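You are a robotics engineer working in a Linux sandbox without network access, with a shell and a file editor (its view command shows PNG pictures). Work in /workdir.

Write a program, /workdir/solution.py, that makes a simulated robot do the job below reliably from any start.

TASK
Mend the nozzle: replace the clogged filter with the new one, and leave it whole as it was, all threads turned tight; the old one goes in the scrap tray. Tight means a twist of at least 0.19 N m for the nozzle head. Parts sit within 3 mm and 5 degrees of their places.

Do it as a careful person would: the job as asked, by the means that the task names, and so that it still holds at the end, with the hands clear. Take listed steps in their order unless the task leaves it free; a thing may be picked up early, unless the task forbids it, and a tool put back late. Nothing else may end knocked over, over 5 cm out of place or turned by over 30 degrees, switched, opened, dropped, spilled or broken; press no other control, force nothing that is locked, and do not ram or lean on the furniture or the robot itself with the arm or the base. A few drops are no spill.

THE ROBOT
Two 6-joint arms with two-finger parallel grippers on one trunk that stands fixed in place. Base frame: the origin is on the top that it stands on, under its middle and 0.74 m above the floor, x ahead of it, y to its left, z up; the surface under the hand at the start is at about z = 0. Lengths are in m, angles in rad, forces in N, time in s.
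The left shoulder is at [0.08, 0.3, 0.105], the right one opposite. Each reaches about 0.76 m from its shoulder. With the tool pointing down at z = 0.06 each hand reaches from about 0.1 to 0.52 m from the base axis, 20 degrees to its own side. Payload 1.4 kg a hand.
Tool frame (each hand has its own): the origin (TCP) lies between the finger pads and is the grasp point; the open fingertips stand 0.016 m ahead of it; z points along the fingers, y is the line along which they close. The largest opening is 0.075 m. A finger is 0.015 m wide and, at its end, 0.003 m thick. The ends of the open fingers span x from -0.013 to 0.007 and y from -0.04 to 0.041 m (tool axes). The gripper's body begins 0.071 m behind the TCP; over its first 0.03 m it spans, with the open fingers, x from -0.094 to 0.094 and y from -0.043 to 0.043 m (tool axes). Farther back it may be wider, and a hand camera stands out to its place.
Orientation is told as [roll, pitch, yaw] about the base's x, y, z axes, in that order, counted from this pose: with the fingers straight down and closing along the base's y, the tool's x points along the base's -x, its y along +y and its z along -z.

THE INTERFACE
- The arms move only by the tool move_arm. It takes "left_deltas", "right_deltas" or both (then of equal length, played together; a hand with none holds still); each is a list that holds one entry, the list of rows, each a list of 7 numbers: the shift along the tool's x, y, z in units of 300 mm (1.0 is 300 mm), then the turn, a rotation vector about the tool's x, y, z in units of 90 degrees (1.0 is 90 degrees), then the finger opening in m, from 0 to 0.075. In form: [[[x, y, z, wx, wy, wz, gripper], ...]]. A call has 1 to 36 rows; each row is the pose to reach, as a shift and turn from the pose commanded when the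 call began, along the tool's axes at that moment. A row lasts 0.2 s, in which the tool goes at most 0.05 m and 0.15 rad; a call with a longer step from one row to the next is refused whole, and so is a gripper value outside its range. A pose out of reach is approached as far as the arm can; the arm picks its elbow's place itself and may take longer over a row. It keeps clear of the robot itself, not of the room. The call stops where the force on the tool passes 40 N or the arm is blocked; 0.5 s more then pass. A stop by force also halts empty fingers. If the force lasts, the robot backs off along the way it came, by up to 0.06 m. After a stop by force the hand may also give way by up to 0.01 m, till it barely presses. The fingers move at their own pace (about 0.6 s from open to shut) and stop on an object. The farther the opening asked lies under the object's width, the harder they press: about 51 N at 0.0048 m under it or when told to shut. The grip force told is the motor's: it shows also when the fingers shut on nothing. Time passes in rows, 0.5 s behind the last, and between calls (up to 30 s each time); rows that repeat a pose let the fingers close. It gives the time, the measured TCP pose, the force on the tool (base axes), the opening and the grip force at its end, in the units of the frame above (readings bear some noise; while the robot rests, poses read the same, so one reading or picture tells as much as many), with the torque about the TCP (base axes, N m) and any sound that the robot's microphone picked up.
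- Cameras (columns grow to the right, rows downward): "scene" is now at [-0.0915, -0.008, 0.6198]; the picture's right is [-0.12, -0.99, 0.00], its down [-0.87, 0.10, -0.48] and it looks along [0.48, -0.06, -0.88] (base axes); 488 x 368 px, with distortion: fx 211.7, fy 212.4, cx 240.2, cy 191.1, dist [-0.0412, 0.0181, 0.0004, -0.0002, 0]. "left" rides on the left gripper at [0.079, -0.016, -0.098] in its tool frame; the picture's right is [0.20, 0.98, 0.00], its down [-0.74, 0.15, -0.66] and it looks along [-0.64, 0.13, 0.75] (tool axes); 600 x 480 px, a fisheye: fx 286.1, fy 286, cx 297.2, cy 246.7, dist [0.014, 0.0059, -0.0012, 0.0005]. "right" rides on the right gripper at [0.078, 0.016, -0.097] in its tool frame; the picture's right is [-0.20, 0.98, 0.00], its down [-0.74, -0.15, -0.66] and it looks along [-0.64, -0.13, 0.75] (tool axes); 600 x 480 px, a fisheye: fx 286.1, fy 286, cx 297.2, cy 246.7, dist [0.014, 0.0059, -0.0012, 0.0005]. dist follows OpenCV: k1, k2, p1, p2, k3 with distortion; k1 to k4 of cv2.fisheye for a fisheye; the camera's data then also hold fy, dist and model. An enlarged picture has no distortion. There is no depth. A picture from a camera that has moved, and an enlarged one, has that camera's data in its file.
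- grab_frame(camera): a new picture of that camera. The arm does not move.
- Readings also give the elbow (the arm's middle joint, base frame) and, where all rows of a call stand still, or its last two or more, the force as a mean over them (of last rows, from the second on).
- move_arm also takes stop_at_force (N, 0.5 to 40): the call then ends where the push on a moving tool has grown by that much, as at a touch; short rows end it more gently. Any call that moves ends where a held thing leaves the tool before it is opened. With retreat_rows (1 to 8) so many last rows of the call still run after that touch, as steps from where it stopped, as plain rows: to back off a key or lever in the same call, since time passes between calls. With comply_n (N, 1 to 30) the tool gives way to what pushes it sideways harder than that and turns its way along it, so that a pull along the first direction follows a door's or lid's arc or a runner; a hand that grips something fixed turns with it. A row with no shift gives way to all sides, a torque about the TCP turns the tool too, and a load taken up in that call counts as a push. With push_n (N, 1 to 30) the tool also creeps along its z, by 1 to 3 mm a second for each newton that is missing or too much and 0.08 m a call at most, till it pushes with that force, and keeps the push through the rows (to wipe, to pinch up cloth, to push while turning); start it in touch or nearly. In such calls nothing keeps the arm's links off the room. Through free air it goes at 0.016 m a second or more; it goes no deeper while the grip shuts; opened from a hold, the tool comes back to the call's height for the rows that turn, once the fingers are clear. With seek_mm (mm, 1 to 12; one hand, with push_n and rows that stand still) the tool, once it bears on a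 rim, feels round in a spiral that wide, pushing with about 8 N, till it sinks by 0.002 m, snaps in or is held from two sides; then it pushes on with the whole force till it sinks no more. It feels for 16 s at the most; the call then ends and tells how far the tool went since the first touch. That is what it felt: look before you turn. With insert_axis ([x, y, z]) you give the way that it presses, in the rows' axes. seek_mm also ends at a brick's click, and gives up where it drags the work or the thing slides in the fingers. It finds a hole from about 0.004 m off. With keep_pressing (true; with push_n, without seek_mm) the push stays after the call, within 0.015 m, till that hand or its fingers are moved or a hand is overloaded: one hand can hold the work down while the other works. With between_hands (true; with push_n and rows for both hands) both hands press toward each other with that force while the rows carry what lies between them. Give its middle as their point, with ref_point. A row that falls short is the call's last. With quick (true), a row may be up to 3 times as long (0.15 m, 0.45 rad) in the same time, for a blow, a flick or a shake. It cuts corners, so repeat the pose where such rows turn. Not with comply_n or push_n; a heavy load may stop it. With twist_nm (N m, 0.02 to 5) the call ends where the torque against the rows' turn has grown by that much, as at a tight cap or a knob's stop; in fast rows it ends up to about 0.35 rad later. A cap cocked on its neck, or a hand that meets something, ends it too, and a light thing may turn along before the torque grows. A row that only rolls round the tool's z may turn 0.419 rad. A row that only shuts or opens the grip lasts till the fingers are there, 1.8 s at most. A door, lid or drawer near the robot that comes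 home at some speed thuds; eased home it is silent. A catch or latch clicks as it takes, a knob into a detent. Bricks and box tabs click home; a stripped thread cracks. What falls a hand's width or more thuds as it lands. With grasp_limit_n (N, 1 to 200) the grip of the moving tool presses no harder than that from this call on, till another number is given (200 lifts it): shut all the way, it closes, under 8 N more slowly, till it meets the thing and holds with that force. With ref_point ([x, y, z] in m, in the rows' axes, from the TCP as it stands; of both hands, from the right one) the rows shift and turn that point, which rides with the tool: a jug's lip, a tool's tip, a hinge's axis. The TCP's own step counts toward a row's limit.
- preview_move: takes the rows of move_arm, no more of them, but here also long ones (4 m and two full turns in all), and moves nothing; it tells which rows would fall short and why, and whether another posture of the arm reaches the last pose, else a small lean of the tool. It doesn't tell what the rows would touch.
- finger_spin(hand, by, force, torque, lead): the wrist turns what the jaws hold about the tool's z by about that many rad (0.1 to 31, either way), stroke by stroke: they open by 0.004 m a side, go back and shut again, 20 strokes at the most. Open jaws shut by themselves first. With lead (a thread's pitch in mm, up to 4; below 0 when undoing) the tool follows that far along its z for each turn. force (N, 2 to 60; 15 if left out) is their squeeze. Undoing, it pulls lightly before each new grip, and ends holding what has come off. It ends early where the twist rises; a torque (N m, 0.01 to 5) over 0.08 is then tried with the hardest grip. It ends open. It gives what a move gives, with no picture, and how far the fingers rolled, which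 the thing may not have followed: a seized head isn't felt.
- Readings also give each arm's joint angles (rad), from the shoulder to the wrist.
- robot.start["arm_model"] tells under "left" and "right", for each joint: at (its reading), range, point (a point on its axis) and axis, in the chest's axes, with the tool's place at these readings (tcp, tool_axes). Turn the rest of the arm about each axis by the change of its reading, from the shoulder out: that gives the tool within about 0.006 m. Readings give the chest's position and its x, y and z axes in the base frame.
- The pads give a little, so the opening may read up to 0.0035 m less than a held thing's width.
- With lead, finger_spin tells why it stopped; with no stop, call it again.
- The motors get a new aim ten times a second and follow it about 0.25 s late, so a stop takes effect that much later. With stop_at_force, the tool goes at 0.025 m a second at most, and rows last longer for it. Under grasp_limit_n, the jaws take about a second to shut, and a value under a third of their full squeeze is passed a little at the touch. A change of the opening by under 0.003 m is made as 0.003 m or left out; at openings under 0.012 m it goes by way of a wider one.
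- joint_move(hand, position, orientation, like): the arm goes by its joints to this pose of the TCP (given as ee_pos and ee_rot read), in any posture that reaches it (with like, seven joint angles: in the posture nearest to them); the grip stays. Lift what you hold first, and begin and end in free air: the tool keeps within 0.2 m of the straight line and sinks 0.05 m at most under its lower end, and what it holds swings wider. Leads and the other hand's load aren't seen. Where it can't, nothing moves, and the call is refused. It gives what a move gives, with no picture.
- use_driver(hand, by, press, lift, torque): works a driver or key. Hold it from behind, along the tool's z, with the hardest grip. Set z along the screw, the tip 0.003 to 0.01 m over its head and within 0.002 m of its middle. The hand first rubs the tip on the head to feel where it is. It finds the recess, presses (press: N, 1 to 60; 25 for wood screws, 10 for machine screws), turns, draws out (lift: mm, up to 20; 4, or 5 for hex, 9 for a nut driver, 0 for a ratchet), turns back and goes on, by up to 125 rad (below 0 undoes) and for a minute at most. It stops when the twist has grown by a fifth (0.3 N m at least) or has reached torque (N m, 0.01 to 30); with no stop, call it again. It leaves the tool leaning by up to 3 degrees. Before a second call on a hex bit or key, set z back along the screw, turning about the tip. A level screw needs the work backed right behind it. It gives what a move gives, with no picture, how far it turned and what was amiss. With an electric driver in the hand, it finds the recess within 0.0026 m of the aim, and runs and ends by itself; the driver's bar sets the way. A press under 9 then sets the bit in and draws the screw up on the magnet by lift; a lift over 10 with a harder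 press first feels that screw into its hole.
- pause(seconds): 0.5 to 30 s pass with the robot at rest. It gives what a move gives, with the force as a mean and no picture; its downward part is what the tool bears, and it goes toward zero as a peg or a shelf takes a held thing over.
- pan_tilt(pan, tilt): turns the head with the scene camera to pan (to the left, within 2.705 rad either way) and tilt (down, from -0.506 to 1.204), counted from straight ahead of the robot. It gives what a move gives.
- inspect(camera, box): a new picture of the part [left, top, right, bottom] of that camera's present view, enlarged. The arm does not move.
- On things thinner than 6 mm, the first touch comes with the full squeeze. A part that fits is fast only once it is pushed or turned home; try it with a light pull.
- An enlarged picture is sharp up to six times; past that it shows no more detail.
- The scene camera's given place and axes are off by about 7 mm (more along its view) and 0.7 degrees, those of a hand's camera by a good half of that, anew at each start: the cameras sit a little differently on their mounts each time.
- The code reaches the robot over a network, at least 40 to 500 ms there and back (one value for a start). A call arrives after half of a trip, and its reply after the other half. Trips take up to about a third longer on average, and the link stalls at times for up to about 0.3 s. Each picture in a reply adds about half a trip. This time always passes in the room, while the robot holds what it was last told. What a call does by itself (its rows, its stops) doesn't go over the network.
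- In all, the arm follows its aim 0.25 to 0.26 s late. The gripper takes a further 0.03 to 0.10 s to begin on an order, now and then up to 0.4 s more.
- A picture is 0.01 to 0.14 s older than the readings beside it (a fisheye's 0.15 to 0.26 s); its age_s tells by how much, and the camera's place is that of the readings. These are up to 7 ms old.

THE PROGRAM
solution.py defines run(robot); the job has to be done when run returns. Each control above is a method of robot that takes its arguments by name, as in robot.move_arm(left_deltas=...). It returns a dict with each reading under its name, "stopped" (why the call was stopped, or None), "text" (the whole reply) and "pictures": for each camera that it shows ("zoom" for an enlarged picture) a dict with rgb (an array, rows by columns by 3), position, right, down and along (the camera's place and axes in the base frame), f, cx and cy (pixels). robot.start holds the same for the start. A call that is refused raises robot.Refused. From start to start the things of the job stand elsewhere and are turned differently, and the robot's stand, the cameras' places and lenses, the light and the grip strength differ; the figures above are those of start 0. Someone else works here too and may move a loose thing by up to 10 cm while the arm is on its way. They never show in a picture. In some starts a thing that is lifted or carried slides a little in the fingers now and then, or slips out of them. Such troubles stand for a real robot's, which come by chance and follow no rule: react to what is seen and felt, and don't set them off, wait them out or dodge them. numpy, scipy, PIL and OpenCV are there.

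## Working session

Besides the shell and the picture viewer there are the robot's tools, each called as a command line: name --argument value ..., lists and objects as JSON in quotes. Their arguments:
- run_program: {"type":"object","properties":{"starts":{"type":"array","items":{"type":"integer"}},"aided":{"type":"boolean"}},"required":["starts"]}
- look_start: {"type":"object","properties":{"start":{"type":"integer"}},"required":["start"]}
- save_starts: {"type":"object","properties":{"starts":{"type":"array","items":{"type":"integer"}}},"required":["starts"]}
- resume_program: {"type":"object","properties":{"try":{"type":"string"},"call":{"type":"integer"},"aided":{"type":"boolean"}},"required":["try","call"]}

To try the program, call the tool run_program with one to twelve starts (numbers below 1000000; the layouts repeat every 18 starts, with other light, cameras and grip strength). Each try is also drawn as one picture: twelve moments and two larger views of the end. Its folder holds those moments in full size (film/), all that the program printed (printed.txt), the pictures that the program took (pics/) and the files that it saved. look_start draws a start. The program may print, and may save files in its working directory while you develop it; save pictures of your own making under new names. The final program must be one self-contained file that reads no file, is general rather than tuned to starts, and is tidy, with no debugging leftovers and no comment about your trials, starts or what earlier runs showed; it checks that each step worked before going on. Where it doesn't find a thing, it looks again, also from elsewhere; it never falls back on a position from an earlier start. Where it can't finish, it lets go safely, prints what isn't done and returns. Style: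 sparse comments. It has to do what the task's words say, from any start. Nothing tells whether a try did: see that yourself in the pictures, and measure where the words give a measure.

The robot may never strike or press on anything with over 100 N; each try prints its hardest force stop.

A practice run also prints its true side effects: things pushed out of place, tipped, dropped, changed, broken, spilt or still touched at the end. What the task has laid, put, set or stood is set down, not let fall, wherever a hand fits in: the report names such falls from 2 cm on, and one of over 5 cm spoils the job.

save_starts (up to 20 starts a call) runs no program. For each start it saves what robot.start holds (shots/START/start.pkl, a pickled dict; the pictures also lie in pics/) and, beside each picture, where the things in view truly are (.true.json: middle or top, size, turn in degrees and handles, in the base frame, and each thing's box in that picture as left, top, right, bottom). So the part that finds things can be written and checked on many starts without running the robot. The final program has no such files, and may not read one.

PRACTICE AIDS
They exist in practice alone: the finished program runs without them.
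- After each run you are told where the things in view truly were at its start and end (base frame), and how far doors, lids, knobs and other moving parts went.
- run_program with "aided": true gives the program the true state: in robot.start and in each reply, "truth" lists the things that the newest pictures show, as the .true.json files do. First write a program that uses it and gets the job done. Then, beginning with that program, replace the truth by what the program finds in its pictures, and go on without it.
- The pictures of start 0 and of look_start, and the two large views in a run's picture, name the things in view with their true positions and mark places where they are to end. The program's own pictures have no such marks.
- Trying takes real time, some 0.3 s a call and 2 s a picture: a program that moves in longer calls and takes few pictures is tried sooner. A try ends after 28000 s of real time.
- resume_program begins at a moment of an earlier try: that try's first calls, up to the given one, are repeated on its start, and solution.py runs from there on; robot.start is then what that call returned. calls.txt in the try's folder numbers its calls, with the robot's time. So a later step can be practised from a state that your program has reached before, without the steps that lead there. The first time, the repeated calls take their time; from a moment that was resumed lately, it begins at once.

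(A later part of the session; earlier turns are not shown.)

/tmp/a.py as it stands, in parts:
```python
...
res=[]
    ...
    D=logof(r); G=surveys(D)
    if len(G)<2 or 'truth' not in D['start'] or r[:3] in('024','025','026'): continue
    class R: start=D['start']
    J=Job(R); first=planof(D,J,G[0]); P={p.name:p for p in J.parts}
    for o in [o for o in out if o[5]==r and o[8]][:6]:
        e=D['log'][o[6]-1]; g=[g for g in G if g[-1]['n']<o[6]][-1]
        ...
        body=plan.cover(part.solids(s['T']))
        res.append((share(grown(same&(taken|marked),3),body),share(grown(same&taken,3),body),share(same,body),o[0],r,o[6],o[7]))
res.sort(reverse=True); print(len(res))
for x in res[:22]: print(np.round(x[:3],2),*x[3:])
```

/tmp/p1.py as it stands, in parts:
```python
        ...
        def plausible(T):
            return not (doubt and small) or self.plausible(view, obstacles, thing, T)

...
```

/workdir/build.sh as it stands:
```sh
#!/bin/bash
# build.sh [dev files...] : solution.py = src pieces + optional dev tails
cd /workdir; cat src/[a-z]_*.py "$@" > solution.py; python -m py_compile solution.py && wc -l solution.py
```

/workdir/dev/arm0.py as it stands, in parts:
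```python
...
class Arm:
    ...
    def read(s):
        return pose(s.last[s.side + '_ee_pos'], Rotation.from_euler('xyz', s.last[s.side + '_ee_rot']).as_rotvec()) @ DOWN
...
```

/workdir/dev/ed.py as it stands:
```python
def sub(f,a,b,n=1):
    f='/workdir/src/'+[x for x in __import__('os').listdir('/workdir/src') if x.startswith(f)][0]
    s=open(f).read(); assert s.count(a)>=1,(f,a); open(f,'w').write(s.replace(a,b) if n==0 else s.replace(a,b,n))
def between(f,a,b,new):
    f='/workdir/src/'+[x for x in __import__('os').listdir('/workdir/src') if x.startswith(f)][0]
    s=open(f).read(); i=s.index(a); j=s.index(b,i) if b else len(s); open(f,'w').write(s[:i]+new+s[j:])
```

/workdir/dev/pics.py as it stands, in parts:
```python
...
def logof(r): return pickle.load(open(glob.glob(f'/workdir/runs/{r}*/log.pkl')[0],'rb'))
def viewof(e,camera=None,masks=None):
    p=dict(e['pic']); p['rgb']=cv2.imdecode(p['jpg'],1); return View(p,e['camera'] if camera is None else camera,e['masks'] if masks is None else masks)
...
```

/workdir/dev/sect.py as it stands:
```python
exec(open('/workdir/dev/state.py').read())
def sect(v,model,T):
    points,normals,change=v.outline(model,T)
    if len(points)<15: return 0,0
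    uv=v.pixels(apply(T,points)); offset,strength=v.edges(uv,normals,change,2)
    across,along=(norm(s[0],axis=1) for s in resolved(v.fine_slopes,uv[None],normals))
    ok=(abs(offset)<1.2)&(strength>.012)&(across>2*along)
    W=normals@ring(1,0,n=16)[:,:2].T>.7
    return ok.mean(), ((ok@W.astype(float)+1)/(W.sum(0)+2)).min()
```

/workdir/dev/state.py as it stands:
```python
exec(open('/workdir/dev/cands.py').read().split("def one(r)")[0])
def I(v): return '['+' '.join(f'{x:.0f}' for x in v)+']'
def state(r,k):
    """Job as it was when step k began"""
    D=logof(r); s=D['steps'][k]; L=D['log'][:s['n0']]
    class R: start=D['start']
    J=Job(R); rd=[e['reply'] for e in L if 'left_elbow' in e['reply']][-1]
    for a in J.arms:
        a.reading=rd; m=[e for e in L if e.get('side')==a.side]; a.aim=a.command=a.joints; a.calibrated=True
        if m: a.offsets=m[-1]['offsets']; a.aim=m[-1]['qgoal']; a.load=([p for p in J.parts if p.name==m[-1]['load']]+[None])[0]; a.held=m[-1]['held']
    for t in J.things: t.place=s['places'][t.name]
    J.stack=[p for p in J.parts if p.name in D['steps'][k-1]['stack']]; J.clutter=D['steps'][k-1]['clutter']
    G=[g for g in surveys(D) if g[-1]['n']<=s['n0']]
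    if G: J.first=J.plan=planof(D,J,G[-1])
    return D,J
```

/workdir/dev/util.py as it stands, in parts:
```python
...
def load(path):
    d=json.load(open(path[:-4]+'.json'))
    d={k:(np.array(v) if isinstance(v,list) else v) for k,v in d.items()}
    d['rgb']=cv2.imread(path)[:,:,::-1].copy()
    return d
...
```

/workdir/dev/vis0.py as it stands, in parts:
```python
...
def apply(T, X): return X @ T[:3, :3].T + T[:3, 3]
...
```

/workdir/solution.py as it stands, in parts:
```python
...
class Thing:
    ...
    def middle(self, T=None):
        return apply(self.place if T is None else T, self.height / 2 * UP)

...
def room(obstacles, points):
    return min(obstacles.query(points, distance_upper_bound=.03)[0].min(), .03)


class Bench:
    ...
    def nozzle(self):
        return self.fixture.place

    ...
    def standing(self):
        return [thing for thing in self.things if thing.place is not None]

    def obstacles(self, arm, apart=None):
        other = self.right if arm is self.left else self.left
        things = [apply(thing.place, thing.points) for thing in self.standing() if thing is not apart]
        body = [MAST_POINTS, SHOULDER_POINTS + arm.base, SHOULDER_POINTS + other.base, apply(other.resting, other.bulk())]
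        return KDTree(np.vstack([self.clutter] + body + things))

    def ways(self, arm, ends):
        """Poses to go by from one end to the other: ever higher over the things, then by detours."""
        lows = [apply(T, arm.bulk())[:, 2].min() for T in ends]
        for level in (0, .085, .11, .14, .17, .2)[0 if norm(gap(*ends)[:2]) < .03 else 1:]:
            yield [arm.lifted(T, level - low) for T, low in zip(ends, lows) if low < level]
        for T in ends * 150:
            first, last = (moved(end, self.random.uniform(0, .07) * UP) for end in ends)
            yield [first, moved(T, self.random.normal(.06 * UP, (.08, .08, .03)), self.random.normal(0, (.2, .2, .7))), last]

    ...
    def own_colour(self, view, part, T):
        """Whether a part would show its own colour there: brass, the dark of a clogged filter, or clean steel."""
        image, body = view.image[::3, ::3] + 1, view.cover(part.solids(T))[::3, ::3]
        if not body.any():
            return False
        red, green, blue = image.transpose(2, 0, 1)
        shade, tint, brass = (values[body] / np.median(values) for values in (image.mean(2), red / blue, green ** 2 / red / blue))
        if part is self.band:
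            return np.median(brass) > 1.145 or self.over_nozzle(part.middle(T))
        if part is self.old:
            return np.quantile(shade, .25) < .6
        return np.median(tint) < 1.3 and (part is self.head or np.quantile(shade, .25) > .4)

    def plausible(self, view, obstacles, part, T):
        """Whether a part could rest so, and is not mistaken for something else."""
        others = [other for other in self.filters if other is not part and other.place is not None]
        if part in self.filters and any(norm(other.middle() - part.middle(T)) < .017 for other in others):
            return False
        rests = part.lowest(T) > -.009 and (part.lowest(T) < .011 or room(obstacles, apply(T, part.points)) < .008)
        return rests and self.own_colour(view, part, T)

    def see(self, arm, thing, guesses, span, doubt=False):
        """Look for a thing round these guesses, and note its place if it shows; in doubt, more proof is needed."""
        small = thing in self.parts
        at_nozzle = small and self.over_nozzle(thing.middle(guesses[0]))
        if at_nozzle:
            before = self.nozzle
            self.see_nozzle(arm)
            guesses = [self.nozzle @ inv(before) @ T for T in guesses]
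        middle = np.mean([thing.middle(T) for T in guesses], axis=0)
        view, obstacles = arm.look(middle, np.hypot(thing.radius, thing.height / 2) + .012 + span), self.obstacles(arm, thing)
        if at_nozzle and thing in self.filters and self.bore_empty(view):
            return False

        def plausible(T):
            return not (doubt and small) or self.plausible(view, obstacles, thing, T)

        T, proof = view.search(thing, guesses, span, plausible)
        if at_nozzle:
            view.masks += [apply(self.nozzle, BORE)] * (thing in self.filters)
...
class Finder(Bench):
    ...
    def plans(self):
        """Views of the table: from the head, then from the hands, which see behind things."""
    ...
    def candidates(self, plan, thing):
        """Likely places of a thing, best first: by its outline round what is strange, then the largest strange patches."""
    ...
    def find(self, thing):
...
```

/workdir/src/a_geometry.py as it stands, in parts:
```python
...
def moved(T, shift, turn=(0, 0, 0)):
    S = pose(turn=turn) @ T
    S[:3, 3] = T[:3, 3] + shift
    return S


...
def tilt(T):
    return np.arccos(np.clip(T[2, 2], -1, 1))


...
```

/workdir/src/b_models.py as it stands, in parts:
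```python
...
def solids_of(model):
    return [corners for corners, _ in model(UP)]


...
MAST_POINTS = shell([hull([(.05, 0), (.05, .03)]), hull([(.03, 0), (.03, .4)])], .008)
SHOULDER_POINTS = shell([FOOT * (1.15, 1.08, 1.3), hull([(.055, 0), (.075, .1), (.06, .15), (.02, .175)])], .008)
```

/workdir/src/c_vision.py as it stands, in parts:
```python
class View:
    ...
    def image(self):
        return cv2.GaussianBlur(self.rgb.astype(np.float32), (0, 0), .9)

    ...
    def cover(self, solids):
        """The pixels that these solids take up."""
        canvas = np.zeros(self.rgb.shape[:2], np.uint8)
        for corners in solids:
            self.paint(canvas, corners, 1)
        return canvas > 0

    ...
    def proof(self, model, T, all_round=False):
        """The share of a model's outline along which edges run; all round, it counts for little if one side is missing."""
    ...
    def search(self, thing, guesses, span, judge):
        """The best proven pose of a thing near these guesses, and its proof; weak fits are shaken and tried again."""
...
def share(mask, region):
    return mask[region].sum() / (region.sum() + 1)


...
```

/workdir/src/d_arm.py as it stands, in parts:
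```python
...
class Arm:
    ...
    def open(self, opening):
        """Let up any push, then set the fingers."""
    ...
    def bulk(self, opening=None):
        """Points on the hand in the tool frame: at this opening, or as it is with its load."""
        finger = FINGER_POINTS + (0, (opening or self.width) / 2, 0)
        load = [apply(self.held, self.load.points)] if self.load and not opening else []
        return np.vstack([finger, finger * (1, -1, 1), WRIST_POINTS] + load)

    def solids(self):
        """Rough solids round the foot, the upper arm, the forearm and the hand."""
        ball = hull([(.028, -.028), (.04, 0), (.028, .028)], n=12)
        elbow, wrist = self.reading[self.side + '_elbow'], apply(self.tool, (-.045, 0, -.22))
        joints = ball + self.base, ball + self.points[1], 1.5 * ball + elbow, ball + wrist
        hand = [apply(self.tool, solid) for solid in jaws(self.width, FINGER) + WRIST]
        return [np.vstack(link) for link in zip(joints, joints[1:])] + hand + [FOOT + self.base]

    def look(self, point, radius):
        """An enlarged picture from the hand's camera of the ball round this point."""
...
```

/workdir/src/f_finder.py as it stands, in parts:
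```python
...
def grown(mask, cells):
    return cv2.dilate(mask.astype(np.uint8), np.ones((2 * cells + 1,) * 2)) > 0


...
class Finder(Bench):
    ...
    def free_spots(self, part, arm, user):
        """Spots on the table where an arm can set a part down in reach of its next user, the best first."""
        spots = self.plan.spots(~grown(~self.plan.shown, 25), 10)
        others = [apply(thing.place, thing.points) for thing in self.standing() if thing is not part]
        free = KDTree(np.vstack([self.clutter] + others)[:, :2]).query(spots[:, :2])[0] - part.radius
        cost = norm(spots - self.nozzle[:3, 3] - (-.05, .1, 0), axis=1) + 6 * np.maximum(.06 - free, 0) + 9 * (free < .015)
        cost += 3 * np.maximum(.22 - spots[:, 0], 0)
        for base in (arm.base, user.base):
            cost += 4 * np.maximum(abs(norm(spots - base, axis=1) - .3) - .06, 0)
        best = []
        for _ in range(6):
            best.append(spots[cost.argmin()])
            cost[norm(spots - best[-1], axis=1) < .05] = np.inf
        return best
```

```bash
cd /workdir; export OMP_NUM_THREADS=1; python - <<'E'
s=open('/tmp/a.py').read()
s=s.replace("res.append((share(grown(same&(taken|marked),3),body),share(grown(same&taken,3),body),share(same,body),",
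"""d=norm(plan.colour-first.colour,axis=2); o1=norm(first.colour-1,axis=2); unk=plan.shown&first.shown&~plan.cover(J.fixture.solids()+J.tray.solids())
        res.append((share(unk&(o1>.15+d),body),share(unk&(o1>.1+1.5*d),body),share(unk&same&(first.taken|first.marked),body),""")
s=s.replace("len(G)<2 or 'truth' not in D['start'] or","len(G)<2 or")
s=s.replace("for o in [o for o in out if o[5]==r and o[8]][:6]:","for o in [o for o in out if o[5]==r and o[8]][:7]:")
s=s.replace("res[:22]","res[:16]+[x for x in res if x[4][:3]=='031' or x[5]==307]")
open('/tmp/a.py','w').write(s)
E
time python /tmp/a.py
```

```text
73
[0.86 0.86 0.83] clogged filter 028_start61 250 [573 -234 16]
[0.86 0.76 0.63] new filter 023_start26 229 [284 61 10]
[0.69 0.35 0.  ] nozzle head 027_start51 417 [303 468 25]
[0.61 0.69 0.31] new filter 028_start66 201 [390 -35 26]
[0.23 0.17 0.  ] new filter 028_start64 326 [305 487 1]
[0.18 0.12 0.16] heater band 028_start60 1268 [271 59 27]
[0.18 0.12 0.15] heater band 028_start60 1185 [272 59 27]
[0.18 0.15 0.19] heater band 028_start60 1027 [277 63 27]
[0.17 0.1  0.  ] new filter 029_start65 310 [291 384 13]
[0.17 0.06 0.05] heater band 028_start66 1099 [222 -37 31]
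[0.17 0.14 0.18] heater band 028_start60 1106 [276 58 27]
[0.16 0.06 0.05] heater band 028_start66 917 [223 -39 30]
[0.16 0.06 0.05] heater band 028_start66 1399 [224 -39 30]
[0.16 0.13 0.  ] new filter 027_start51 295 [254 117 12]
[0.15 0.13 0.04] new filter 028_start64 218 [264 80 12]
[0.14 0.1  0.07] nozzle head 023_start33 250 [506 224 21]
[0. 0. 0.] new filter 031_start61 96 [297 -537 30]
[0. 0. 0.] new filter 029_start62 307 [391 -608 23]
[0. 0. 0.] heater band 031_start61 171 [150 519 26]
real	1m25.838s
user	1m43.831s
sys	0m5.752s
```

```bash
cd /workdir; export OMP_NUM_THREADS=1; cat > /tmp/a.py <<'E'
exec(open('/workdir/dev/state.py').read())
out=[]
for p in sorted(glob.glob('/workdir/runs/02[1-9]*/log.pkl')+glob.glob('/workdir/runs/031*/log.pkl')):
    r=p.split('/')[-2]; D=logof(r)
    for e in D['log']:
        if 'see' in e and 'filter' in e['see']['thing'] and e['fits'] and e['see']['proof'] and max(e['see']['proof'])>.5 and e['see']['doubt']:
            f=e['fits'][0]; v=viewof(e); T=f['T']
            body=v.cover([apply(T,c) for c in solids_of(filter_model)])
            g=np.hypot(*(s.mean(2) for s in v.fine_slopes)); s=v.image.mean(2)
            out.append((e['see']['thing'],bool(e['see']['ok']),np.median(g[body])*1000,np.median(g)*1000,np.median(s[body])/np.median(s),max(e['see']['proof']),tilt(T),r,e['n'],I(apply(T,(0,0,.025))*1000),'look_closer' in e['stack']))
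for name in ('new filter','clogged filter'):
    v=sorted([o for o in out if o[0]==name and o[1]],key=lambda o:o[2]); print(name,len(v),np.quantile([o[2] for o in v],[.1,.5,1]).round(1))
    for o in v[:14 if name[0]=='n' else 4]: print('   ',np.round(o[2:7],2),*o[7:])
print([round(o[4],2) for o in sorted(v,key=lambda o:-o[4])[:5]])
print('rejected'); 
for o in out:
    if not o[1]: print('   ',o[0][:3],np.round(o[2:7],2),*o[7:])
E
python /tmp/a.py | head -50
```

```text
new filter 114 [ 6.4 15.6 70.7]
    [2.49 2.69 0.95 0.68 1.47] 023_start26 229 [283 61 12] True
    [4.48 3.63 0.98 0.63 1.4 ] 029_start62 307 [391 -608 23] True
    [4.9  3.93 1.17 0.68 1.59] 031_start61 96 [297 -537 30] True
    [5.48 2.34 0.86 0.82 0.01] 027_start59 32 [167 41 26] True
    [5.79 4.36 1.18 0.87 1.57] 027_start51 326 [192 112 10] False
    [5.82 2.08 0.77 0.82 0.01] 027_start58 43 [142 -123 28] True
    [5.9  3.56 0.9  0.87 1.56] 028_start66 289 [292 380 10] False
    [5.91 4.84 1.04 0.83 1.57] 028_start64 267 [327 458 10] False
    [5.93 3.95 1.03 0.88 1.57] 029_start66 241 [294 374 10] False
    [6.05 1.96 0.89 0.76 0.01] 023_start23 32 [169 41 27] True
    [6.3  3.99 1.26 0.8  1.57] 023_start24 204 [355 279 10] False
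    [6.38 2.27 0.9  0.9  0.  ] 023_start21 32 [323 17 26] True
    [6.53 4.09 0.97 0.8  0.01] 028_start64 32 [314 104 26] True
    [6.66 2.75 0.88 0.88 0.02] 027_start54 32 [224 77 25] True
clogged filter 23 [11.6 21.3 46.2]
    [9.25 4.44 0.31 0.85 1.58] 028_start60 719 [149 188 13] False
    [11.17  5.52  0.4   0.71  1.59] 027_start48 195 [307 -10 10] False
    [11.29  3.47  1.48  0.69  1.6 ] 028_start61 250 [577 -235 11] True
    [12.92  3.78  0.28  0.84  1.57] 028_start60 715 [149 191 10] False
[np.float32(1.48), np.float32(0.52), np.float32(0.47), np.float32(0.44), np.float32(0.41)]
rejected
    new [8.19 3.27 0.58 0.54 1.4 ] 023_start26 232 [269 56 8] False
    new [3.7  2.72 0.89 0.59 1.68] 023_start26 237 [276 61 14] False
    new [3.34 3.15 0.92 0.5  1.59] 023_start26 242 [279 61 14] False
    new [3.39 2.46 1.36 0.59 1.76] 026_start18 20 [424 -5 23] True
    clo [11.37  4.24  0.62  0.56  1.53] 028_start61 226 [31 -47 14] True
    clo [7.1  4.36 0.45 0.58 2.09] 028_start61 230 [461 -160 34] True
    clo [10.65  3.8   0.63  0.54  1.58] 028_start61 269 [31 -46 15] True
    new [1.82 1.99 0.72 0.6  1.54] 028_start65 570 [437 -630 13] True
    clo [5.53 3.51 0.58 0.59 1.49] 029_start62 195 [405 -130 7] True
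    clo [4.7  3.53 0.64 0.59 1.31] 029_start62 197 [405 -134 46] True
    clo [11.31  3.42  0.49  0.53  1.58] 029_start62 199 [412 -135 19] True
    new [6.61 4.08 1.3  0.59 1.59] 031_start61 94 [305 -552 8] True
```

```bash
cd /workdir; export OMP_NUM_THREADS=1; cat > /tmp/e.py <<'E'
exec(open('/workdir/dev/ed.py').read())
between('e',"    def obstacles(self, arm, apart=None):","    def ways(",'''    def surfaces(self, apart):
        return [apply(thing.place, thing.points) for thing in self.standing() if thing is not apart]

    def obstacles(self, arm, apart=None):
        other = self.right if arm is self.left else self.left
        body = [MAST_POINTS, SHOULDER_POINTS + arm.base, SHOULDER_POINTS + other.base, apply(other.resting, other.bulk())]
        return KDTree(np.vstack([self.clutter] + body + self.surfaces(apart)))

''')
sub('f',"""        others = [apply(thing.place, thing.points) for thing in self.standing() if thing is not part]
        free = KDTree(np.vstack([self.clutter] + others)[:, :2])""","""        free = KDTree(np.vstack([self.clutter] + self.surfaces(part))[:, :2])""")
sub('e',"            return np.quantile(shade, .25) < .6\n","            return np.median(shade) < .62\n")
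sub('e',"def plausible(self, view, obstacles, part, T):","def plausible(self, view, supports, part, T):")
sub('e',"room(obstacles, apply(T, part.points)) < .008)","room(supports, apply(T, part.body)) < .008)")
sub('e',"        view, obstacles = arm.look(middle, np.hypot(thing.radius, thing.height / 2) + .012 + span), self.obstacles(arm, thing)\n",
"        view = arm.look(middle, np.hypot(thing.radius, thing.height / 2) + .012 + span)\n        supports = KDTree(np.vstack(self.surfaces(thing)))\n")
sub('e',"self.plausible(view, obstacles, thing, T)","self.plausible(view, supports, thing, T)")
E
python /tmp/e.py; cat > dev/falsepos.py <<'E'
exec(open('/workdir/dev/sect.py').read())
out,false=pickle.load(open('/tmp/sect.pkl','rb'))
D,J=state('029_start63',7)
far=KDTree(np.zeros((1,3))+9)
seen=[]; cases=[]
for r,n,p,e in false+[('031',96,np.zeros(3),logof('031_start61')['log'][95]),('029',307,np.ones(3),logof('029_start62')['log'][306]),('028',250,2*np.ones(3),logof('028_start61')['log'][249])]:
    key=np.r_[p,e['camera'][:3,0]*.05]
    if all(r!=s or norm(key-k)>.045 for s,k in seen): seen.append((r,key)); cases.append((r,n,e))
print(len(cases),flush=True)
for i,(r,n,e) in enumerate(cases[::-1]):
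    v=viewof(e); J.fixture.place=e['see']['nozzle']; J.old.place=J.new.place=None
    mid=np.mean([apply(T,(0,0,.024)) for T in e['see']['guesses'].astype(float)],0); o=[]
    for part in [J.new]+[[J.old],[J.head]][i%2]:
        G=[moved(S,(*(mid-part.middle(S))[:2],rise)) for S in part.attitudes for rise in (.001,.013)]
        T,q=v.search(part,G,.03,lambda T:v.proof(part.model,T,True)*J.plausible(v,far,part,T))
        o.append(f'{part.name[:3]} {q:.2f}'+(f' {I(part.middle(T)*1000)} {tilt(T):.1f}' if q>.55 else ''))
    print(r,n,I(mid*1000),*o,flush=True)
E
timeout 570 python dev/falsepos.py
```

```text
92
028 250 [556 -248 17] new 0.68 [573 -235 16] 1.5 clo 0.00
029 307 [418 -610 17] new 0.58 [393 -608 23] 1.8 noz 0.34
031 96 [293 -526 17] new 0.51 clo 0.00
031_start61 160 [291 -436 31] new 0.16 noz 0.14
031_start61 158 [291 -436 31] new 0.14 clo 0.00
031_start61 156 [341 -308 31] new 0.00 noz 0.00
031_start61 94 [293 -526 17] new 0.59 [305 -552 8] 1.6 clo 0.00
029_start63 44 [236 -433 17] new 0.05 noz 0.43
029_start63 42 [236 -433 17] new 0.00 clo 0.59 [242 -430 30] 0.3
029_start62 305 [418 -610 17] new 0.42 noz 0.40
028_start69 44 [245 -409 17] new 0.00 clo 0.56 [250 -420 35] 0.3
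028_start69 42 [245 -409 17] new 0.00 noz 0.19
028_start66 1857 [394 -511 31] new 0.67 [409 -499 3] 1.5 clo 0.00
028_start66 1855 [394 -511 31] new 0.44 noz 0.24
028_start66 1238 [482 -21 31] new 0.39 clo 0.00
028_start66 1070 [301 -579 31] new 0.63 [283 -611 10] 1.7 noz 0.44
028_start66 1068 [301 -579 31] new 0.00 clo 0.56 [284 -605 21] 1.5
028_start66 1063 [582 209 31] new 0.40 noz 0.20
028_start66 1061 [582 209 31] new 0.44 clo 0.00
028_start66 1012 [443 -512 31] new 0.76 [406 -497 9] 1.6 noz 0.39
028_start66 1010 [443 -512 31] new 0.44 clo 0.00
028_start66 997 [478 189 31] new 0.47 noz 0.47
028_start66 779 [258 -495 31] new 0.00 clo 0.54
028_start66 777 [258 -495 31] new 0.04 noz 0.24
028_start66 775 [396 -656 31] new 0.41 clo 0.00
028_start66 773 [396 -656 31] new 0.40 noz 0.40
028_start66 764 [478 56 31] new 0.33 clo 0.00
028_start66 762 [478 56 31] new 0.33 noz 0.32
028_start66 758 [484 -46 31] new 0.45 clo 0.00
```

```bash
cd /workdir; export OMP_NUM_THREADS=1; cat > /tmp/e.py <<'E'
exec(open('/workdir/dev/ed.py').read())
between('f',"        tried = []\n        for plan","    def find(self, thing)",'''        listed, remote = [], []
        for plan in self.plans():
            for T in self.candidates(plan, thing):
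                if all(norm(thing.middle(T) - thing.middle(S)) > .02 for S in listed):
                    listed.append(T)
                    if thing in self.filters and norm(thing.middle(T) - self.nozzle[:3, 3]) > .48:
                        remote.append(T)  # far from the work, a plain cylinder may well be something else
                    else:
                        yield self.look_closer, thing, T
            if lost and plan is self.plan:
                yield from ((self.find_at_nozzle, thing, turn) for turn in (0, -1.4, 1.4))
        yield from ((self.look_closer, thing, T) for T in remote)

''')
E
python /tmp/e.py; ./build.sh; python -m pyflakes solution.py 2>&1 | head; awk 'length>135' solution.py | wc -l; awk 'length>120' solution.py | wc -l; grep -n "#" solution.py | cut -c1-170; sed -n '/def see(self/,/def confirm/p' solution.py
```

```text
1598 solution.py
python3.13: No module named pyflakes
2
35
106:# A model lists convex solids from back to front, as seen from the eye; one without a colour only hides others.
155:MOUTH = .083  # height of the filter's bore
383:FRICTION = np.array([.005, .012, .009, .0095, .0105, .009])  # how far each joint trails its command
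384:PAD = np.array([-.001, 0, .008])  # where a held part's axis runs between the pads
406:        self.resting = grasp_pose(self.base + .2 * toward(outward) + .16 * UP, outward, .1)  # out of the head camera's way
414:        self.shunned = []  # joint angles that it failed to get to
613:        self.proofs = (.36, .5)  # how much of its outline has to show where it is expected, and in doubt
637:        self.tipped = swung((self.radius, 0, 0), (0, np.arctan(2 * self.radius / height) / 3, 0))  # from here it rights itself
920:CORNER, CELLS = np.array([.62, .7, 0]), (1400, 660)  # the far left corner of the table's plan, and its size
921:LOW = .019  # height taken for clutter
922:LOOKOUTS = {'left': [(-.7, .34), (-.15, .34), (.8, .19), (.4, .34), (-1.25, .34), (1., .34)],  # bearing and reach
1130:                        remote.append(T)  # far from the work, a plain cylinder may well be something else
1164:LEEWAYS = [(.028, .005, .07), (.012, .005, .07), (.009, .0025, 0)]  # for the opening, from things and from the mast
1396:STROKE = 1.75  # half the wrist's turn in one stroke
1397:TIGHT = .29  # twist beyond that of free running, with a margin for the joints' friction
1405:        self.terminal = None  # which way the band's terminal pointed at first, in the nozzle's frame
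    def see(self, arm, thing, guesses, span, doubt=False):
        """Look for a thing round these guesses, and note its place if it shows; in doubt, more proof is needed."""
        small = thing in self.parts
        at_nozzle = small and self.over_nozzle(thing.middle(guesses[0]))
        if at_nozzle:
            before = self.nozzle
            self.see_nozzle(arm)
            guesses = [self.nozzle @ inv(before) @ T for T in guesses]
        middle = np.mean([thing.middle(T) for T in guesses], axis=0)
        view = arm.look(middle, np.hypot(thing.radius, thing.height / 2) + .012 + span)
        supports = KDTree(np.vstack(self.surfaces(thing)))
        if at_nozzle and thing in self.filters and self.bore_empty(view):
            return False

        def judge(T):
            if doubt and small:
                return view.proof(thing.model, T, not at_nozzle) * self.plausible(view, supports, thing, T)
            return view.proof(thing.model, T)

        T, proof = view.search(thing, guesses, span, judge)
        if at_nozzle:
            view.masks += [apply(self.nozzle, BORE)] * (thing in self.filters)
            seat = self.nozzle @ pose((thing.seat + thing.play / 2) * UP, heading((inv(self.nozzle) @ T)[:3, 0]) * UP)
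            seat = view.fit(thing.model, seat, (.0003, .0003, .004), (.005, .005, 1e-4), 13)[0]
            seated = judge(seat)
            T, proof = (seat, seated) if seated > proof - .07 else (T, proof)
        elif small and tilt(T) > .3:
            ray, height = thing.middle(T) - view.camera[:3, 3], thing.lowest(T) - .004 * self.over_tray(thing.middle(T))
            T = moved(T, -height * ray / ray[2]) if abs(height) < -.009 * ray[2] / norm(ray) else T
        if proof > thing.proofs[doubt and not (at_nozzle and thing is self.band)]:
            self.note(thing, T)
            return True
        return False

    def confirm(self, arm, thing, span):
```

```bash
cd /workdir; export OMP_NUM_THREADS=1; cat > /tmp/a.py <<'E'
import pickle,numpy as np
O=pickle.load(open('/tmp/filt.pkl','rb'))
v=[o for o in O if o['name']=='clogged filter' and o['ok'] and not o['doubt']]
for lab,w in (('tray',[o for o in v if o['mid'][2]<.04 and o['mid'][1]<0]),('nozzle',[o for o in v if o['mid'][2]>.06])):
    print(lab,len(w),np.quantile([o['sh'][1] for o in w],[0,.5,.9,1]).round(2),np.quantile([o['sh'][0] for o in w],[0,.5,.9,1]).round(2))
E
python /tmp/a.py
```

```text
tray 33 [0.28 0.36 0.5  0.75] [0.22 0.27 0.41 0.61]
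nozzle 91 [0.34 0.43 0.51 0.6 ] [0.25 0.3  0.38 0.43]
```

```bash
cd /workdir; sed -i 's/return np.median(shade) < .62/return np.median(shade) < .68/' src/e_bench.py; mkdir -p old/src_032 && cp src/*.py old/src_032/; ./build.sh; grep -c "truth\|_LOG\|DROP" solution.py
```

```text
1598 solution.py
0
```

run_program --starts '[72,73,74,75,76,77,78,79,80,81,82,83]'

```text
start 72: the program ran to its end; ended at 1107 s after 457 calls; force stops 0; side effects: none; picture: runs/032_start72/film.png
truly, at the start (base frame, m): filter middle [0.23, 0.07, 0.025], turned 25.0 degrees; heater band middle [0.319, 0.105, 0.084], turned -90.0 degrees; nozzle head middle [0.315, 0.105, 0.107], turned -90.0 degrees; scrap tray top [0.276, -0.158, 0.004], turned -76.0 degrees; cup rail middle [0.4, -0.47, 0.032], turned -90.0 degrees; scrap tray middle [0.276, -0.158, 0.015], turned -76.0 degrees; cup rail middle [0.33, -0.47, 0.032], turned -90.0 degrees; thumb nut middle [0.26, -0.435, 0.008], turned -90.0 degrees; nozzle leaflet middle [0.513, 0.086, 0.133], turned -85.0 degrees; thumb nut middle [0.26, -0.505, 0.008], turned -90.0 degrees; filter block middle [0.285, -0.035, 0.009], turned -90.0 degrees; gripper leaflet middle [0.639, -0.665, 0.133], turned -90.0 degrees
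truly, at the end (base frame, m): heater band middle [0.319, 0.105, 0.084], turned -89.0 degrees; nozzle head middle [0.315, 0.105, 0.107], turned -38.0 degrees; clogged filter middle [0.275, -0.158, 0.029], turned -136.0 degrees; scrap tray top [0.276, -0.158, 0.004], turned -76.0 degrees; thumb nut middle [0.26, -0.435, 0.008], turned -90.0 degrees; thumb nut middle [0.26, -0.505, 0.008], turned -90.0 degrees; cup rail middle [0.33, -0.47, 0.032], turned -90.0 degrees; cup rail middle [0.4, -0.47, 0.032], turned -90.0 degrees; scrap tray middle [0.276, -0.158, 0.015], turned -76.0 degrees; filter block middle [0.285, -0.035, 0.009], turned -90.0 degrees
Trouble: the heater band is not where it was.

start 73: the program ran to its end; ended at 1248 s after 552 calls; force stops 0; side effects: none; picture: runs/032_start73/film.png
truly, at the start (base frame, m): filter middle [0.39, 0.011, 0.025], turned -95.0 degrees; heater band middle [0.319, 0.105, 0.084], turned -90.0 degrees; nozzle head middle [0.315, 0.105, 0.107], turned -90.0 degrees; scrap tray top [0.299, -0.201, 0.004], turned -62.0 degrees; scrap tray middle [0.299, -0.201, 0.015], turned -62.0 degrees; cup rail middle [0.4, -0.47, 0.032], turned -90.0 degrees; cup rail middle [0.33, -0.47, 0.032], turned -90.0 degrees; thumb nut middle [0.26, -0.435, 0.008], turned -90.0 degrees; nozzle leaflet middle [0.535, 0.096, 0.133], turned -91.0 degrees; thumb nut middle [0.26, -0.505, 0.008], turned -90.0 degrees; filter block middle [0.285, -0.035, 0.009], turned -90.0 degrees; gripper leaflet middle [0.639, -0.665, 0.133], turned -90.0 degrees
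truly, at the end (base frame, m): filter middle [0.315, 0.105, 0.079], turned -129.0 degrees; heater band middle [0.319, 0.105, 0.084], turned -90.0 degrees; nozzle head middle [0.315, 0.105, 0.107], turned -30.0 degrees; clogged filter middle [0.299, -0.202, 0.029], turned -117.0 degrees; scrap tray top [0.299, -0.201, 0.004], turned -62.0 degrees; thumb nut middle [0.26, -0.435, 0.008], turned -90.0 degrees; thumb nut middle [0.26, -0.505, 0.008], turned -90.0 degrees; cup rail middle [0.33, -0.47, 0.032], turned -90.0 degrees; cup rail middle [0.4, -0.47, 0.032], turned -90.0 degrees; scrap tray middle [0.299, -0.201, 0.015], turned -62.0 degrees
Trouble: the heater band is not where it was.

start 74: the program ran to its end; ended at 861 s after 438 calls; force stops 0; side effects: none; picture: runs/032_start74/film.png
truly, at the start (base frame, m): filter middle [0.313, 0.03, 0.025], turned 152.0 degrees; heater band middle [0.269, 0.105, 0.084], turned -90.0 degrees; nozzle head middle [0.265, 0.105, 0.107], turned -90.0 degrees; scrap tray top [0.302, -0.198, 0.004], turned -68.0 degrees; scrap tray middle [0.302, -0.198, 0.015], turned -68.0 degrees; cup rail middle [0.35, -0.47, 0.032], turned -90.0 degrees; cup rail middle [0.28, -0.47, 0.032], turned -90.0 degrees; thumb nut middle [0.21, -0.435, 0.008], turned -90.0 degrees; nozzle leaflet middle [0.54, 0.028, 0.133], turned -103.0 degrees; thumb nut middle [0.21, -0.505, 0.008], turned -90.0 degrees; filter block middle [0.235, -0.035, 0.009], turned -90.0 degrees; gripper leaflet middle [0.589, -0.665, 0.133], turned -90.0 degrees
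truly, at the end (base frame, m): filter middle [0.265, 0.105, 0.079], turned 154.0 degrees; heater band middle [0.269, 0.105, 0.084], turned -90.0 degrees; nozzle head middle [0.265, 0.105, 0.107], turned -45.0 degrees; clogged filter middle [0.301, -0.197, 0.029], turned -110.0 degrees; scrap tray top [0.302, -0.198, 0.004], turned -68.0 degrees; thumb nut middle [0.21, -0.435, 0.008], turned -90.0 degrees; thumb nut middle [0.21, -0.505, 0.008], turned -90.0 degrees; cup rail middle [0.28, -0.47, 0.032], turned -90.0 degrees; cup rail middle [0.35, -0.47, 0.032], turned -90.0 degrees; scrap tray middle [0.302, -0.198, 0.015], turned -68.0 degrees; filter block middle [0.235, -0.035, 0.009], turned -90.0 degrees; gripper leaflet middle [0.589, -0.665, 0.133], turned -90.0 degrees

start 75: the program ran to its end; ended at 833 s after 422 calls; force stops 0; side effects: none; picture: runs/032_start75/film.png
truly, at the start (base frame, m): filter middle [0.335, 0.014, 0.025], turned 101.0 degrees; heater band middle [0.269, 0.105, 0.084], turned -90.0 degrees; nozzle head middle [0.265, 0.105, 0.107], turned -90.0 degrees; scrap tray top [0.174, -0.17, 0.004], turned -113.0 degrees; nozzle leaflet middle [0.531, 0.15, 0.133], turned -100.0 degrees; cup rail middle [0.35, -0.47, 0.032], turned -90.0 degrees; cup rail middle [0.28, -0.47, 0.032], turned -90.0 degrees; thumb nut middle [0.21, -0.435, 0.008], turned -90.0 degrees; scrap tray middle [0.174, -0.17, 0.015], turned -113.0 degrees; thumb nut middle [0.21, -0.505, 0.008], turned -90.0 degrees; filter block middle [0.235, -0.035, 0.009], turned -90.0 degrees; gripper leaflet middle [0.589, -0.665, 0.133], turned -90.0 degrees
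truly, at the end (base frame, m): filter middle [0.265, 0.105, 0.079], turned 106.0 degrees; heater band middle [0.269, 0.105, 0.084], turned -89.0 degrees; nozzle head middle [0.265, 0.105, 0.107], turned -29.0 degrees; clogged filter middle [0.178, -0.173, 0.029], turned -118.0 degrees; scrap tray top [0.174, -0.17, 0.004], turned -113.0 degrees; thumb nut middle [0.21, -0.435, 0.008], turned -90.0 degrees; thumb nut middle [0.21, -0.505, 0.008], turned -90.0 degrees; cup rail middle [0.28, -0.47, 0.032], turned -90.0 degrees; cup rail middle [0.35, -0.47, 0.032], turned -90.0 degrees; scrap tray middle [0.174, -0.17, 0.015], turned -113.0 degrees; nozzle leaflet middle [0.531, 0.15, 0.133], turned -100.0 degrees; filter block middle [0.235, -0.035, 0.009], turned -90.0 degrees

start 76: the program ran to its end; ended at 912 s after 400 calls; force stops 0; side effects: none; picture: runs/032_start76/film.png
truly, at the start (base frame, m): filter middle [0.142, -0.123, 0.025], turned -127.0 degrees; heater band middle [0.269, 0.055, 0.084], turned -90.0 degrees; nozzle head middle [0.265, 0.055, 0.107], turned -90.0 degrees; scrap tray top [0.335, -0.209, 0.004], turned -88.0 degrees; scrap tray middle [0.335, -0.209, 0.015], turned -88.0 degrees; nozzle leaflet middle [0.471, 0.115, 0.133], turned -88.0 degrees; cup rail middle [0.35, -0.52, 0.032], turned -90.0 degrees; cup rail middle [0.28, -0.52, 0.032], turned -90.0 degrees; filter block middle [0.235, -0.085, 0.009], turned -90.0 degrees; thumb nut middle [0.21, -0.485, 0.008], turned -90.0 degrees; thumb nut middle [0.21, -0.555, 0.008], turned -90.0 degrees
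truly, at the end (base frame, m): heater band middle [0.269, 0.055, 0.084], turned -90.0 degrees; nozzle head middle [0.265, 0.055, 0.107], turned -29.0 degrees; clogged filter middle [0.344, -0.219, 0.029], turned -99.0 degrees; scrap tray top [0.335, -0.209, 0.004], turned -88.0 degrees; thumb nut middle [0.21, -0.485, 0.008], turned -90.0 degrees; cup rail middle [0.28, -0.52, 0.032], turned -90.0 degrees; thumb nut middle [0.21, -0.555, 0.008], turned -90.0 degrees; cup rail middle [0.35, -0.52, 0.032], turned -90.0 degrees; scrap tray middle [0.335, -0.209, 0.015], turned -88.0 degrees; filter block middle [0.235, -0.085, 0.009], turned -90.0 degrees; nozzle leaflet middle [0.471, 0.115, 0.133], turned -88.0 degrees

start 77: the program ran to its end; ended at 930 s after 400 calls; force stops 0; side effects: none; picture: runs/032_start77/film.png
truly, at the start (base frame, m): filter middle [0.165, 0.043, 0.025], turned -56.0 degrees; heater band middle [0.269, 0.155, 0.084], turned -90.0 degrees; nozzle head middle [0.265, 0.155, 0.107], turned -90.0 degrees; scrap tray top [0.213, -0.12, 0.004], turned -119.0 degrees; cup rail middle [0.35, -0.42, 0.032], turned -90.0 degrees; nozzle leaflet middle [0.502, 0.09, 0.133], turned -84.0 degrees; cup rail middle [0.28, -0.42, 0.032], turned -90.0 degrees; thumb nut middle [0.21, -0.385, 0.008], turned -90.0 degrees; thumb nut middle [0.21, -0.455, 0.008], turned -90.0 degrees; scrap tray middle [0.213, -0.12, 0.015], turned -119.0 degrees; filter block middle [0.235, 0.015, 0.009], turned -90.0 degrees; gripper leaflet middle [0.589, -0.615, 0.133], turned -90.0 degrees
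truly, at the end (base frame, m): heater band middle [0.269, 0.155, 0.084], turned -89.0 degrees; nozzle head middle [0.265, 0.155, 0.107], turned -20.0 degrees; clogged filter middle [0.216, -0.118, 0.029], turned -132.0 degrees; scrap tray top [0.213, -0.12, 0.004], turned -119.0 degrees; thumb nut middle [0.21, -0.455, 0.008], turned -90.0 degrees; thumb nut middle [0.21, -0.385, 0.008], turned -90.0 degrees; cup rail middle [0.28, -0.42, 0.032], turned -90.0 degrees; cup rail middle [0.35, -0.42, 0.032], turned -90.0 degrees; scrap tray middle [0.213, -0.12, 0.015], turned -119.0 degrees; gripper leaflet middle [0.589, -0.615, 0.133], turned -90.0 degrees; peg board middle [0.34, -0.82, 0.008], turned -90.0 degrees

start 78: the program ran to its end; ended at 951 s after 405 calls; force stops 0; side effects: none; picture: runs/032_start78/film.png
truly, at the start (base frame, m): filter middle [0.285, 0.307, 0.025], turned -101.0 degrees; heater band middle [0.269, 0.205, 0.084], turned -90.0 degrees; nozzle head middle [0.265, 0.205, 0.107], turned -90.0 degrees; scrap tray top [0.18, -0.047, 0.004], turned -108.0 degrees; nozzle leaflet middle [0.496, 0.324, 0.133], turned -88.0 degrees; cup rail middle [0.35, -0.37, 0.032], turned -90.0 degrees; cup rail middle [0.28, -0.37, 0.032], turned -90.0 degrees; thumb nut middle [0.21, -0.335, 0.008], turned -90.0 degrees; thumb nut middle [0.21, -0.405, 0.008], turned -90.0 degrees; filter block middle [0.235, 0.065, 0.009], turned -90.0 degrees; gripper leaflet middle [0.589, -0.565, 0.133], turned -90.0 degrees; scrap tray middle [0.18, -0.047, 0.015], turned -108.0 degrees
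truly, at the end (base frame, m): filter middle [0.265, 0.205, 0.079], turned -125.0 degrees; heater band middle [0.269, 0.205, 0.084], turned -92.0 degrees; nozzle head middle [0.265, 0.205, 0.107], turned -29.0 degrees; clogged filter middle [0.178, -0.043, 0.029], turned -142.0 degrees; scrap tray top [0.18, -0.047, 0.004], turned -108.0 degrees; thumb nut middle [0.21, -0.405, 0.008], turned -90.0 degrees; cup rail middle [0.28, -0.37, 0.032], turned -90.0 degrees; thumb nut middle [0.21, -0.335, 0.008], turned -90.0 degrees; cup rail middle [0.35, -0.37, 0.032], turned -90.0 degrees; nozzle leaflet middle [0.496, 0.324, 0.133], turned -88.0 degrees; peg board middle [0.34, -0.77, 0.008], turned -90.0 degrees; filter block middle [0.235, 0.065, 0.009], turned -90.0 degrees; gripper leaflet middle [0.589, -0.565, 0.133], turned -90.0 degrees; scrap tray middle [0.18, -0.047, 0.015], turned -108.0 degrees

start 79: the program ran to its end; ended at 848 s after 405 calls; force stops 0; side effects: none; picture: runs/032_start79/film.png
truly, at the start (base frame, m): filter middle [0.291, -0.094, 0.025], turned -38.0 degrees; heater band middle [0.219, 0.005, 0.084], turned -90.0 degrees; nozzle head middle [0.215, 0.005, 0.107], turned -90.0 degrees; scrap tray top [0.313, -0.271, 0.004], turned -95.0 degrees; scrap tray middle [0.313, -0.271, 0.015], turned -95.0 degrees; nozzle leaflet middle [0.522, -0.089, 0.133], turned -97.0 degrees; filter block middle [0.185, -0.135, 0.009], turned -90.0 degrees; cup rail middle [0.3, -0.57, 0.032], turned -90.0 degrees; cup rail middle [0.23, -0.57, 0.032], turned -90.0 degrees; thumb nut middle [0.16, -0.535, 0.008], turned -90.0 degrees; thumb nut middle [0.16, -0.605, 0.008], turned -90.0 degrees
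truly, at the end (base frame, m): heater band middle [0.219, 0.005, 0.084], turned -90.0 degrees; nozzle head middle [0.215, 0.005, 0.107], turned 8.0 degrees; clogged filter middle [0.31, -0.275, 0.029], turned -89.0 degrees; scrap tray top [0.313, -0.271, 0.004], turned -95.0 degrees; thumb nut middle [0.16, -0.535, 0.008], turned -90.0 degrees; cup rail middle [0.23, -0.57, 0.032], turned -90.0 degrees; cup rail middle [0.3, -0.57, 0.032], turned -90.0 degrees; thumb nut middle [0.16, -0.605, 0.008], turned -90.0 degrees; scrap tray middle [0.313, -0.271, 0.015], turned -95.0 degrees; filter block middle [0.185, -0.135, 0.009], turned -90.0 degrees

start 80: the program ran to its end; ended at 847 s after 390 calls; force stops 0; side effects: none; picture: runs/032_start80/film.png
truly, at the start (base frame, m): filter middle [0.385, 0.08, 0.025], turned 63.0 degrees; heater band middle [0.319, 0.205, 0.084], turned -90.0 degrees; nozzle head middle [0.315, 0.205, 0.107], turned -90.0 degrees; scrap tray top [0.368, -0.088, 0.004], turned -102.0 degrees; cup rail middle [0.4, -0.37, 0.032], turned -90.0 degrees; cup rail middle [0.33, -0.37, 0.032], turned -90.0 degrees; thumb nut middle [0.26, -0.335, 0.008], turned -90.0 degrees; nozzle leaflet middle [0.579, 0.317, 0.133], turned -75.0 degrees; thumb nut middle [0.26, -0.405, 0.008], turned -90.0 degrees; scrap tray middle [0.368, -0.088, 0.015], turned -102.0 degrees; filter block middle [0.285, 0.065, 0.009], turned -90.0 degrees; gripper leaflet middle [0.639, -0.565, 0.133], turned -90.0 degrees
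truly, at the end (base frame, m): filter middle [0.315, 0.205, 0.079], turned 64.0 degrees; heater band middle [0.319, 0.205, 0.084], turned -91.0 degrees; nozzle head middle [0.315, 0.205, 0.107], turned -43.0 degrees; clogged filter middle [0.365, -0.088, 0.029], turned -128.0 degrees; scrap tray top [0.368, -0.088, 0.004], turned -102.0 degrees; thumb nut middle [0.26, -0.405, 0.008], turned -90.0 degrees; thumb nut middle [0.26, -0.335, 0.008], turned -90.0 degrees; cup rail middle [0.33, -0.37, 0.032], turned -90.0 degrees; cup rail middle [0.4, -0.37, 0.032], turned -90.0 degrees; parts block middle [0.265, -0.77, 0.009], turned -90.0 degrees; peg board middle [0.39, -0.77, 0.008], turned -90.0 degrees; nozzle leaflet middle [0.579, 0.317, 0.133], turned -75.0 degrees; filter block middle [0.285, 0.065, 0.009], turned -90.0 degrees; scrap tray middle [0.368, -0.088, 0.015], turned -102.0 degrees

start 81: the program ran to its end; ended at 1151 s after 488 calls; force stops 0; side effects: none; picture: runs/032_start81/film.png
truly, at the start (base frame, m): filter middle [0.33, -0.039, 0.025], turned 96.0 degrees; heater band middle [0.319, 0.105, 0.084], turned -90.0 degrees; nozzle head middle [0.315, 0.105, 0.107], turned -90.0 degrees; scrap tray top [0.304, -0.201, 0.004], turned -55.0 degrees; scrap tray middle [0.304, -0.201, 0.015], turned -55.0 degrees; cup rail middle [0.4, -0.47, 0.032], turned -90.0 degrees; cup rail middle [0.33, -0.47, 0.032], turned -90.0 degrees; thumb nut middle [0.26, -0.435, 0.008], turned -90.0 degrees; thumb nut middle [0.26, -0.505, 0.008], turned -90.0 degrees; nozzle leaflet middle [0.587, 0.077, 0.133], turned -100.0 degrees; filter block middle [0.285, -0.035, 0.009], turned -90.0 degrees; gripper leaflet middle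 [0.639, -0.665, 0.133], turned -90.0 degrees
truly, at the end (base frame, m): heater band middle [0.319, 0.105, 0.084], turned -91.0 degrees; nozzle head middle [0.315, 0.105, 0.107], turned -24.0 degrees; clogged filter middle [0.307, -0.204, 0.029], turned -115.0 degrees; scrap tray top [0.304, -0.201, 0.004], turned -55.0 degrees; thumb nut middle [0.26, -0.435, 0.008], turned -90.0 degrees; thumb nut middle [0.26, -0.505, 0.008], turned -90.0 degrees; cup rail middle [0.33, -0.47, 0.032], turned -90.0 degrees; cup rail middle [0.4, -0.47, 0.032], turned -90.0 degrees; scrap tray middle [0.304, -0.201, 0.015], turned -55.0 degrees; filter block middle [0.285, -0.035, 0.009], turned -90.0 degrees
Trouble: the heater band slipped from the fingers.

start 82: the program ran to its end; ended at 967 s after 455 calls; force stops 0; side effects: none; picture: runs/032_start82/film.png
truly, at the start (base frame, m): filter middle [0.312, 0.099, 0.025], turned 119.0 degrees; heater band middle [0.269, 0.205, 0.084], turned -90.0 degrees; nozzle head middle [0.265, 0.205, 0.107], turned -90.0 degrees; scrap tray top [0.369, -0.009, 0.004], turned -99.0 degrees; cup rail middle [0.35, -0.37, 0.032], turned -90.0 degrees; cup rail middle [0.28, -0.37, 0.032], turned -90.0 degrees; nozzle leaflet middle [0.556, 0.137, 0.133], turned -90.0 degrees; thumb nut middle [0.21, -0.335, 0.008], turned -90.0 degrees; thumb nut middle [0.21, -0.405, 0.008], turned -90.0 degrees; filter block middle [0.235, 0.065, 0.009], turned -90.0 degrees; scrap tray middle [0.369, -0.009, 0.015], turned -99.0 degrees; gripper leaflet middle [0.589, -0.565, 0.133], turned -90.0 degrees
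truly, at the end (base frame, m): filter middle [0.265, 0.205, 0.079], turned 123.0 degrees; heater band middle [0.269, 0.205, 0.084], turned -91.0 degrees; nozzle head middle [0.265, 0.205, 0.107], turned -15.0 degrees; clogged filter middle [0.367, -0.01, 0.029], turned -107.0 degrees; scrap tray top [0.369, -0.009, 0.004], turned -99.0 degrees; thumb nut middle [0.21, -0.405, 0.008], turned -90.0 degrees; cup rail middle [0.28, -0.37, 0.032], turned -90.0 degrees; thumb nut middle [0.21, -0.335, 0.008], turned -90.0 degrees; cup rail middle [0.35, -0.37, 0.032], turned -90.0 degrees; parts block middle [0.215, -0.77, 0.009], turned -90.0 degrees; peg board middle [0.34, -0.77, 0.008], turned -90.0 degrees; filter block middle [0.235, 0.065, 0.009], turned -90.0 degrees; gripper leaflet middle [0.589, -0.565, 0.133], turned -90.0 degrees
Trouble: the nozzle head slipped from the fingers.
Trouble: the nozzle head is not where it was.

start 83: the program ran to its end; ended at 1058 s after 478 calls; force stops 0; side effects: none; picture: runs/032_start83/film.png
truly, at the start (base frame, m): filter middle [0.471, 0.146, 0.025], turned -70.0 degrees; heater band middle [0.319, 0.155, 0.084], turned -90.0 degrees; nozzle head middle [0.315, 0.155, 0.107], turned -90.0 degrees; scrap tray top [0.381, -0.146, 0.004], turned -64.0 degrees; cup rail middle [0.4, -0.42, 0.032], turned -90.0 degrees; cup rail middle [0.33, -0.42, 0.032], turned -90.0 degrees; scrap tray middle [0.381, -0.146, 0.015], turned -64.0 degrees; thumb nut middle [0.26, -0.385, 0.008], turned -90.0 degrees; thumb nut middle [0.26, -0.455, 0.008], turned -90.0 degrees; nozzle leaflet middle [0.612, 0.062, 0.133], turned -92.0 degrees; filter block middle [0.285, 0.015, 0.009], turned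 -90.0 degrees; gripper leaflet middle [0.639, -0.615, 0.133], turned -90.0 degrees
truly, at the end (base frame, m): filter middle [0.315, 0.155, 0.079], turned -78.0 degrees; heater band middle [0.319, 0.155, 0.084], turned -90.0 degrees; nozzle head middle [0.315, 0.155, 0.107], turned -20.0 degrees; clogged filter middle [0.379, -0.146, 0.029], turned -112.0 degrees; scrap tray top [0.381, -0.146, 0.004], turned -64.0 degrees; thumb nut middle [0.26, -0.455, 0.008], turned -90.0 degrees; thumb nut middle [0.26, -0.385, 0.008], turned -90.0 degrees; cup rail middle [0.33, -0.42, 0.032], turned -90.0 degrees; cup rail middle [0.4, -0.42, 0.032], turned -90.0 degrees; scrap tray middle [0.381, -0.146, 0.015], turned -64.0 degrees
Trouble: the heater band slipped from the fingers.
```

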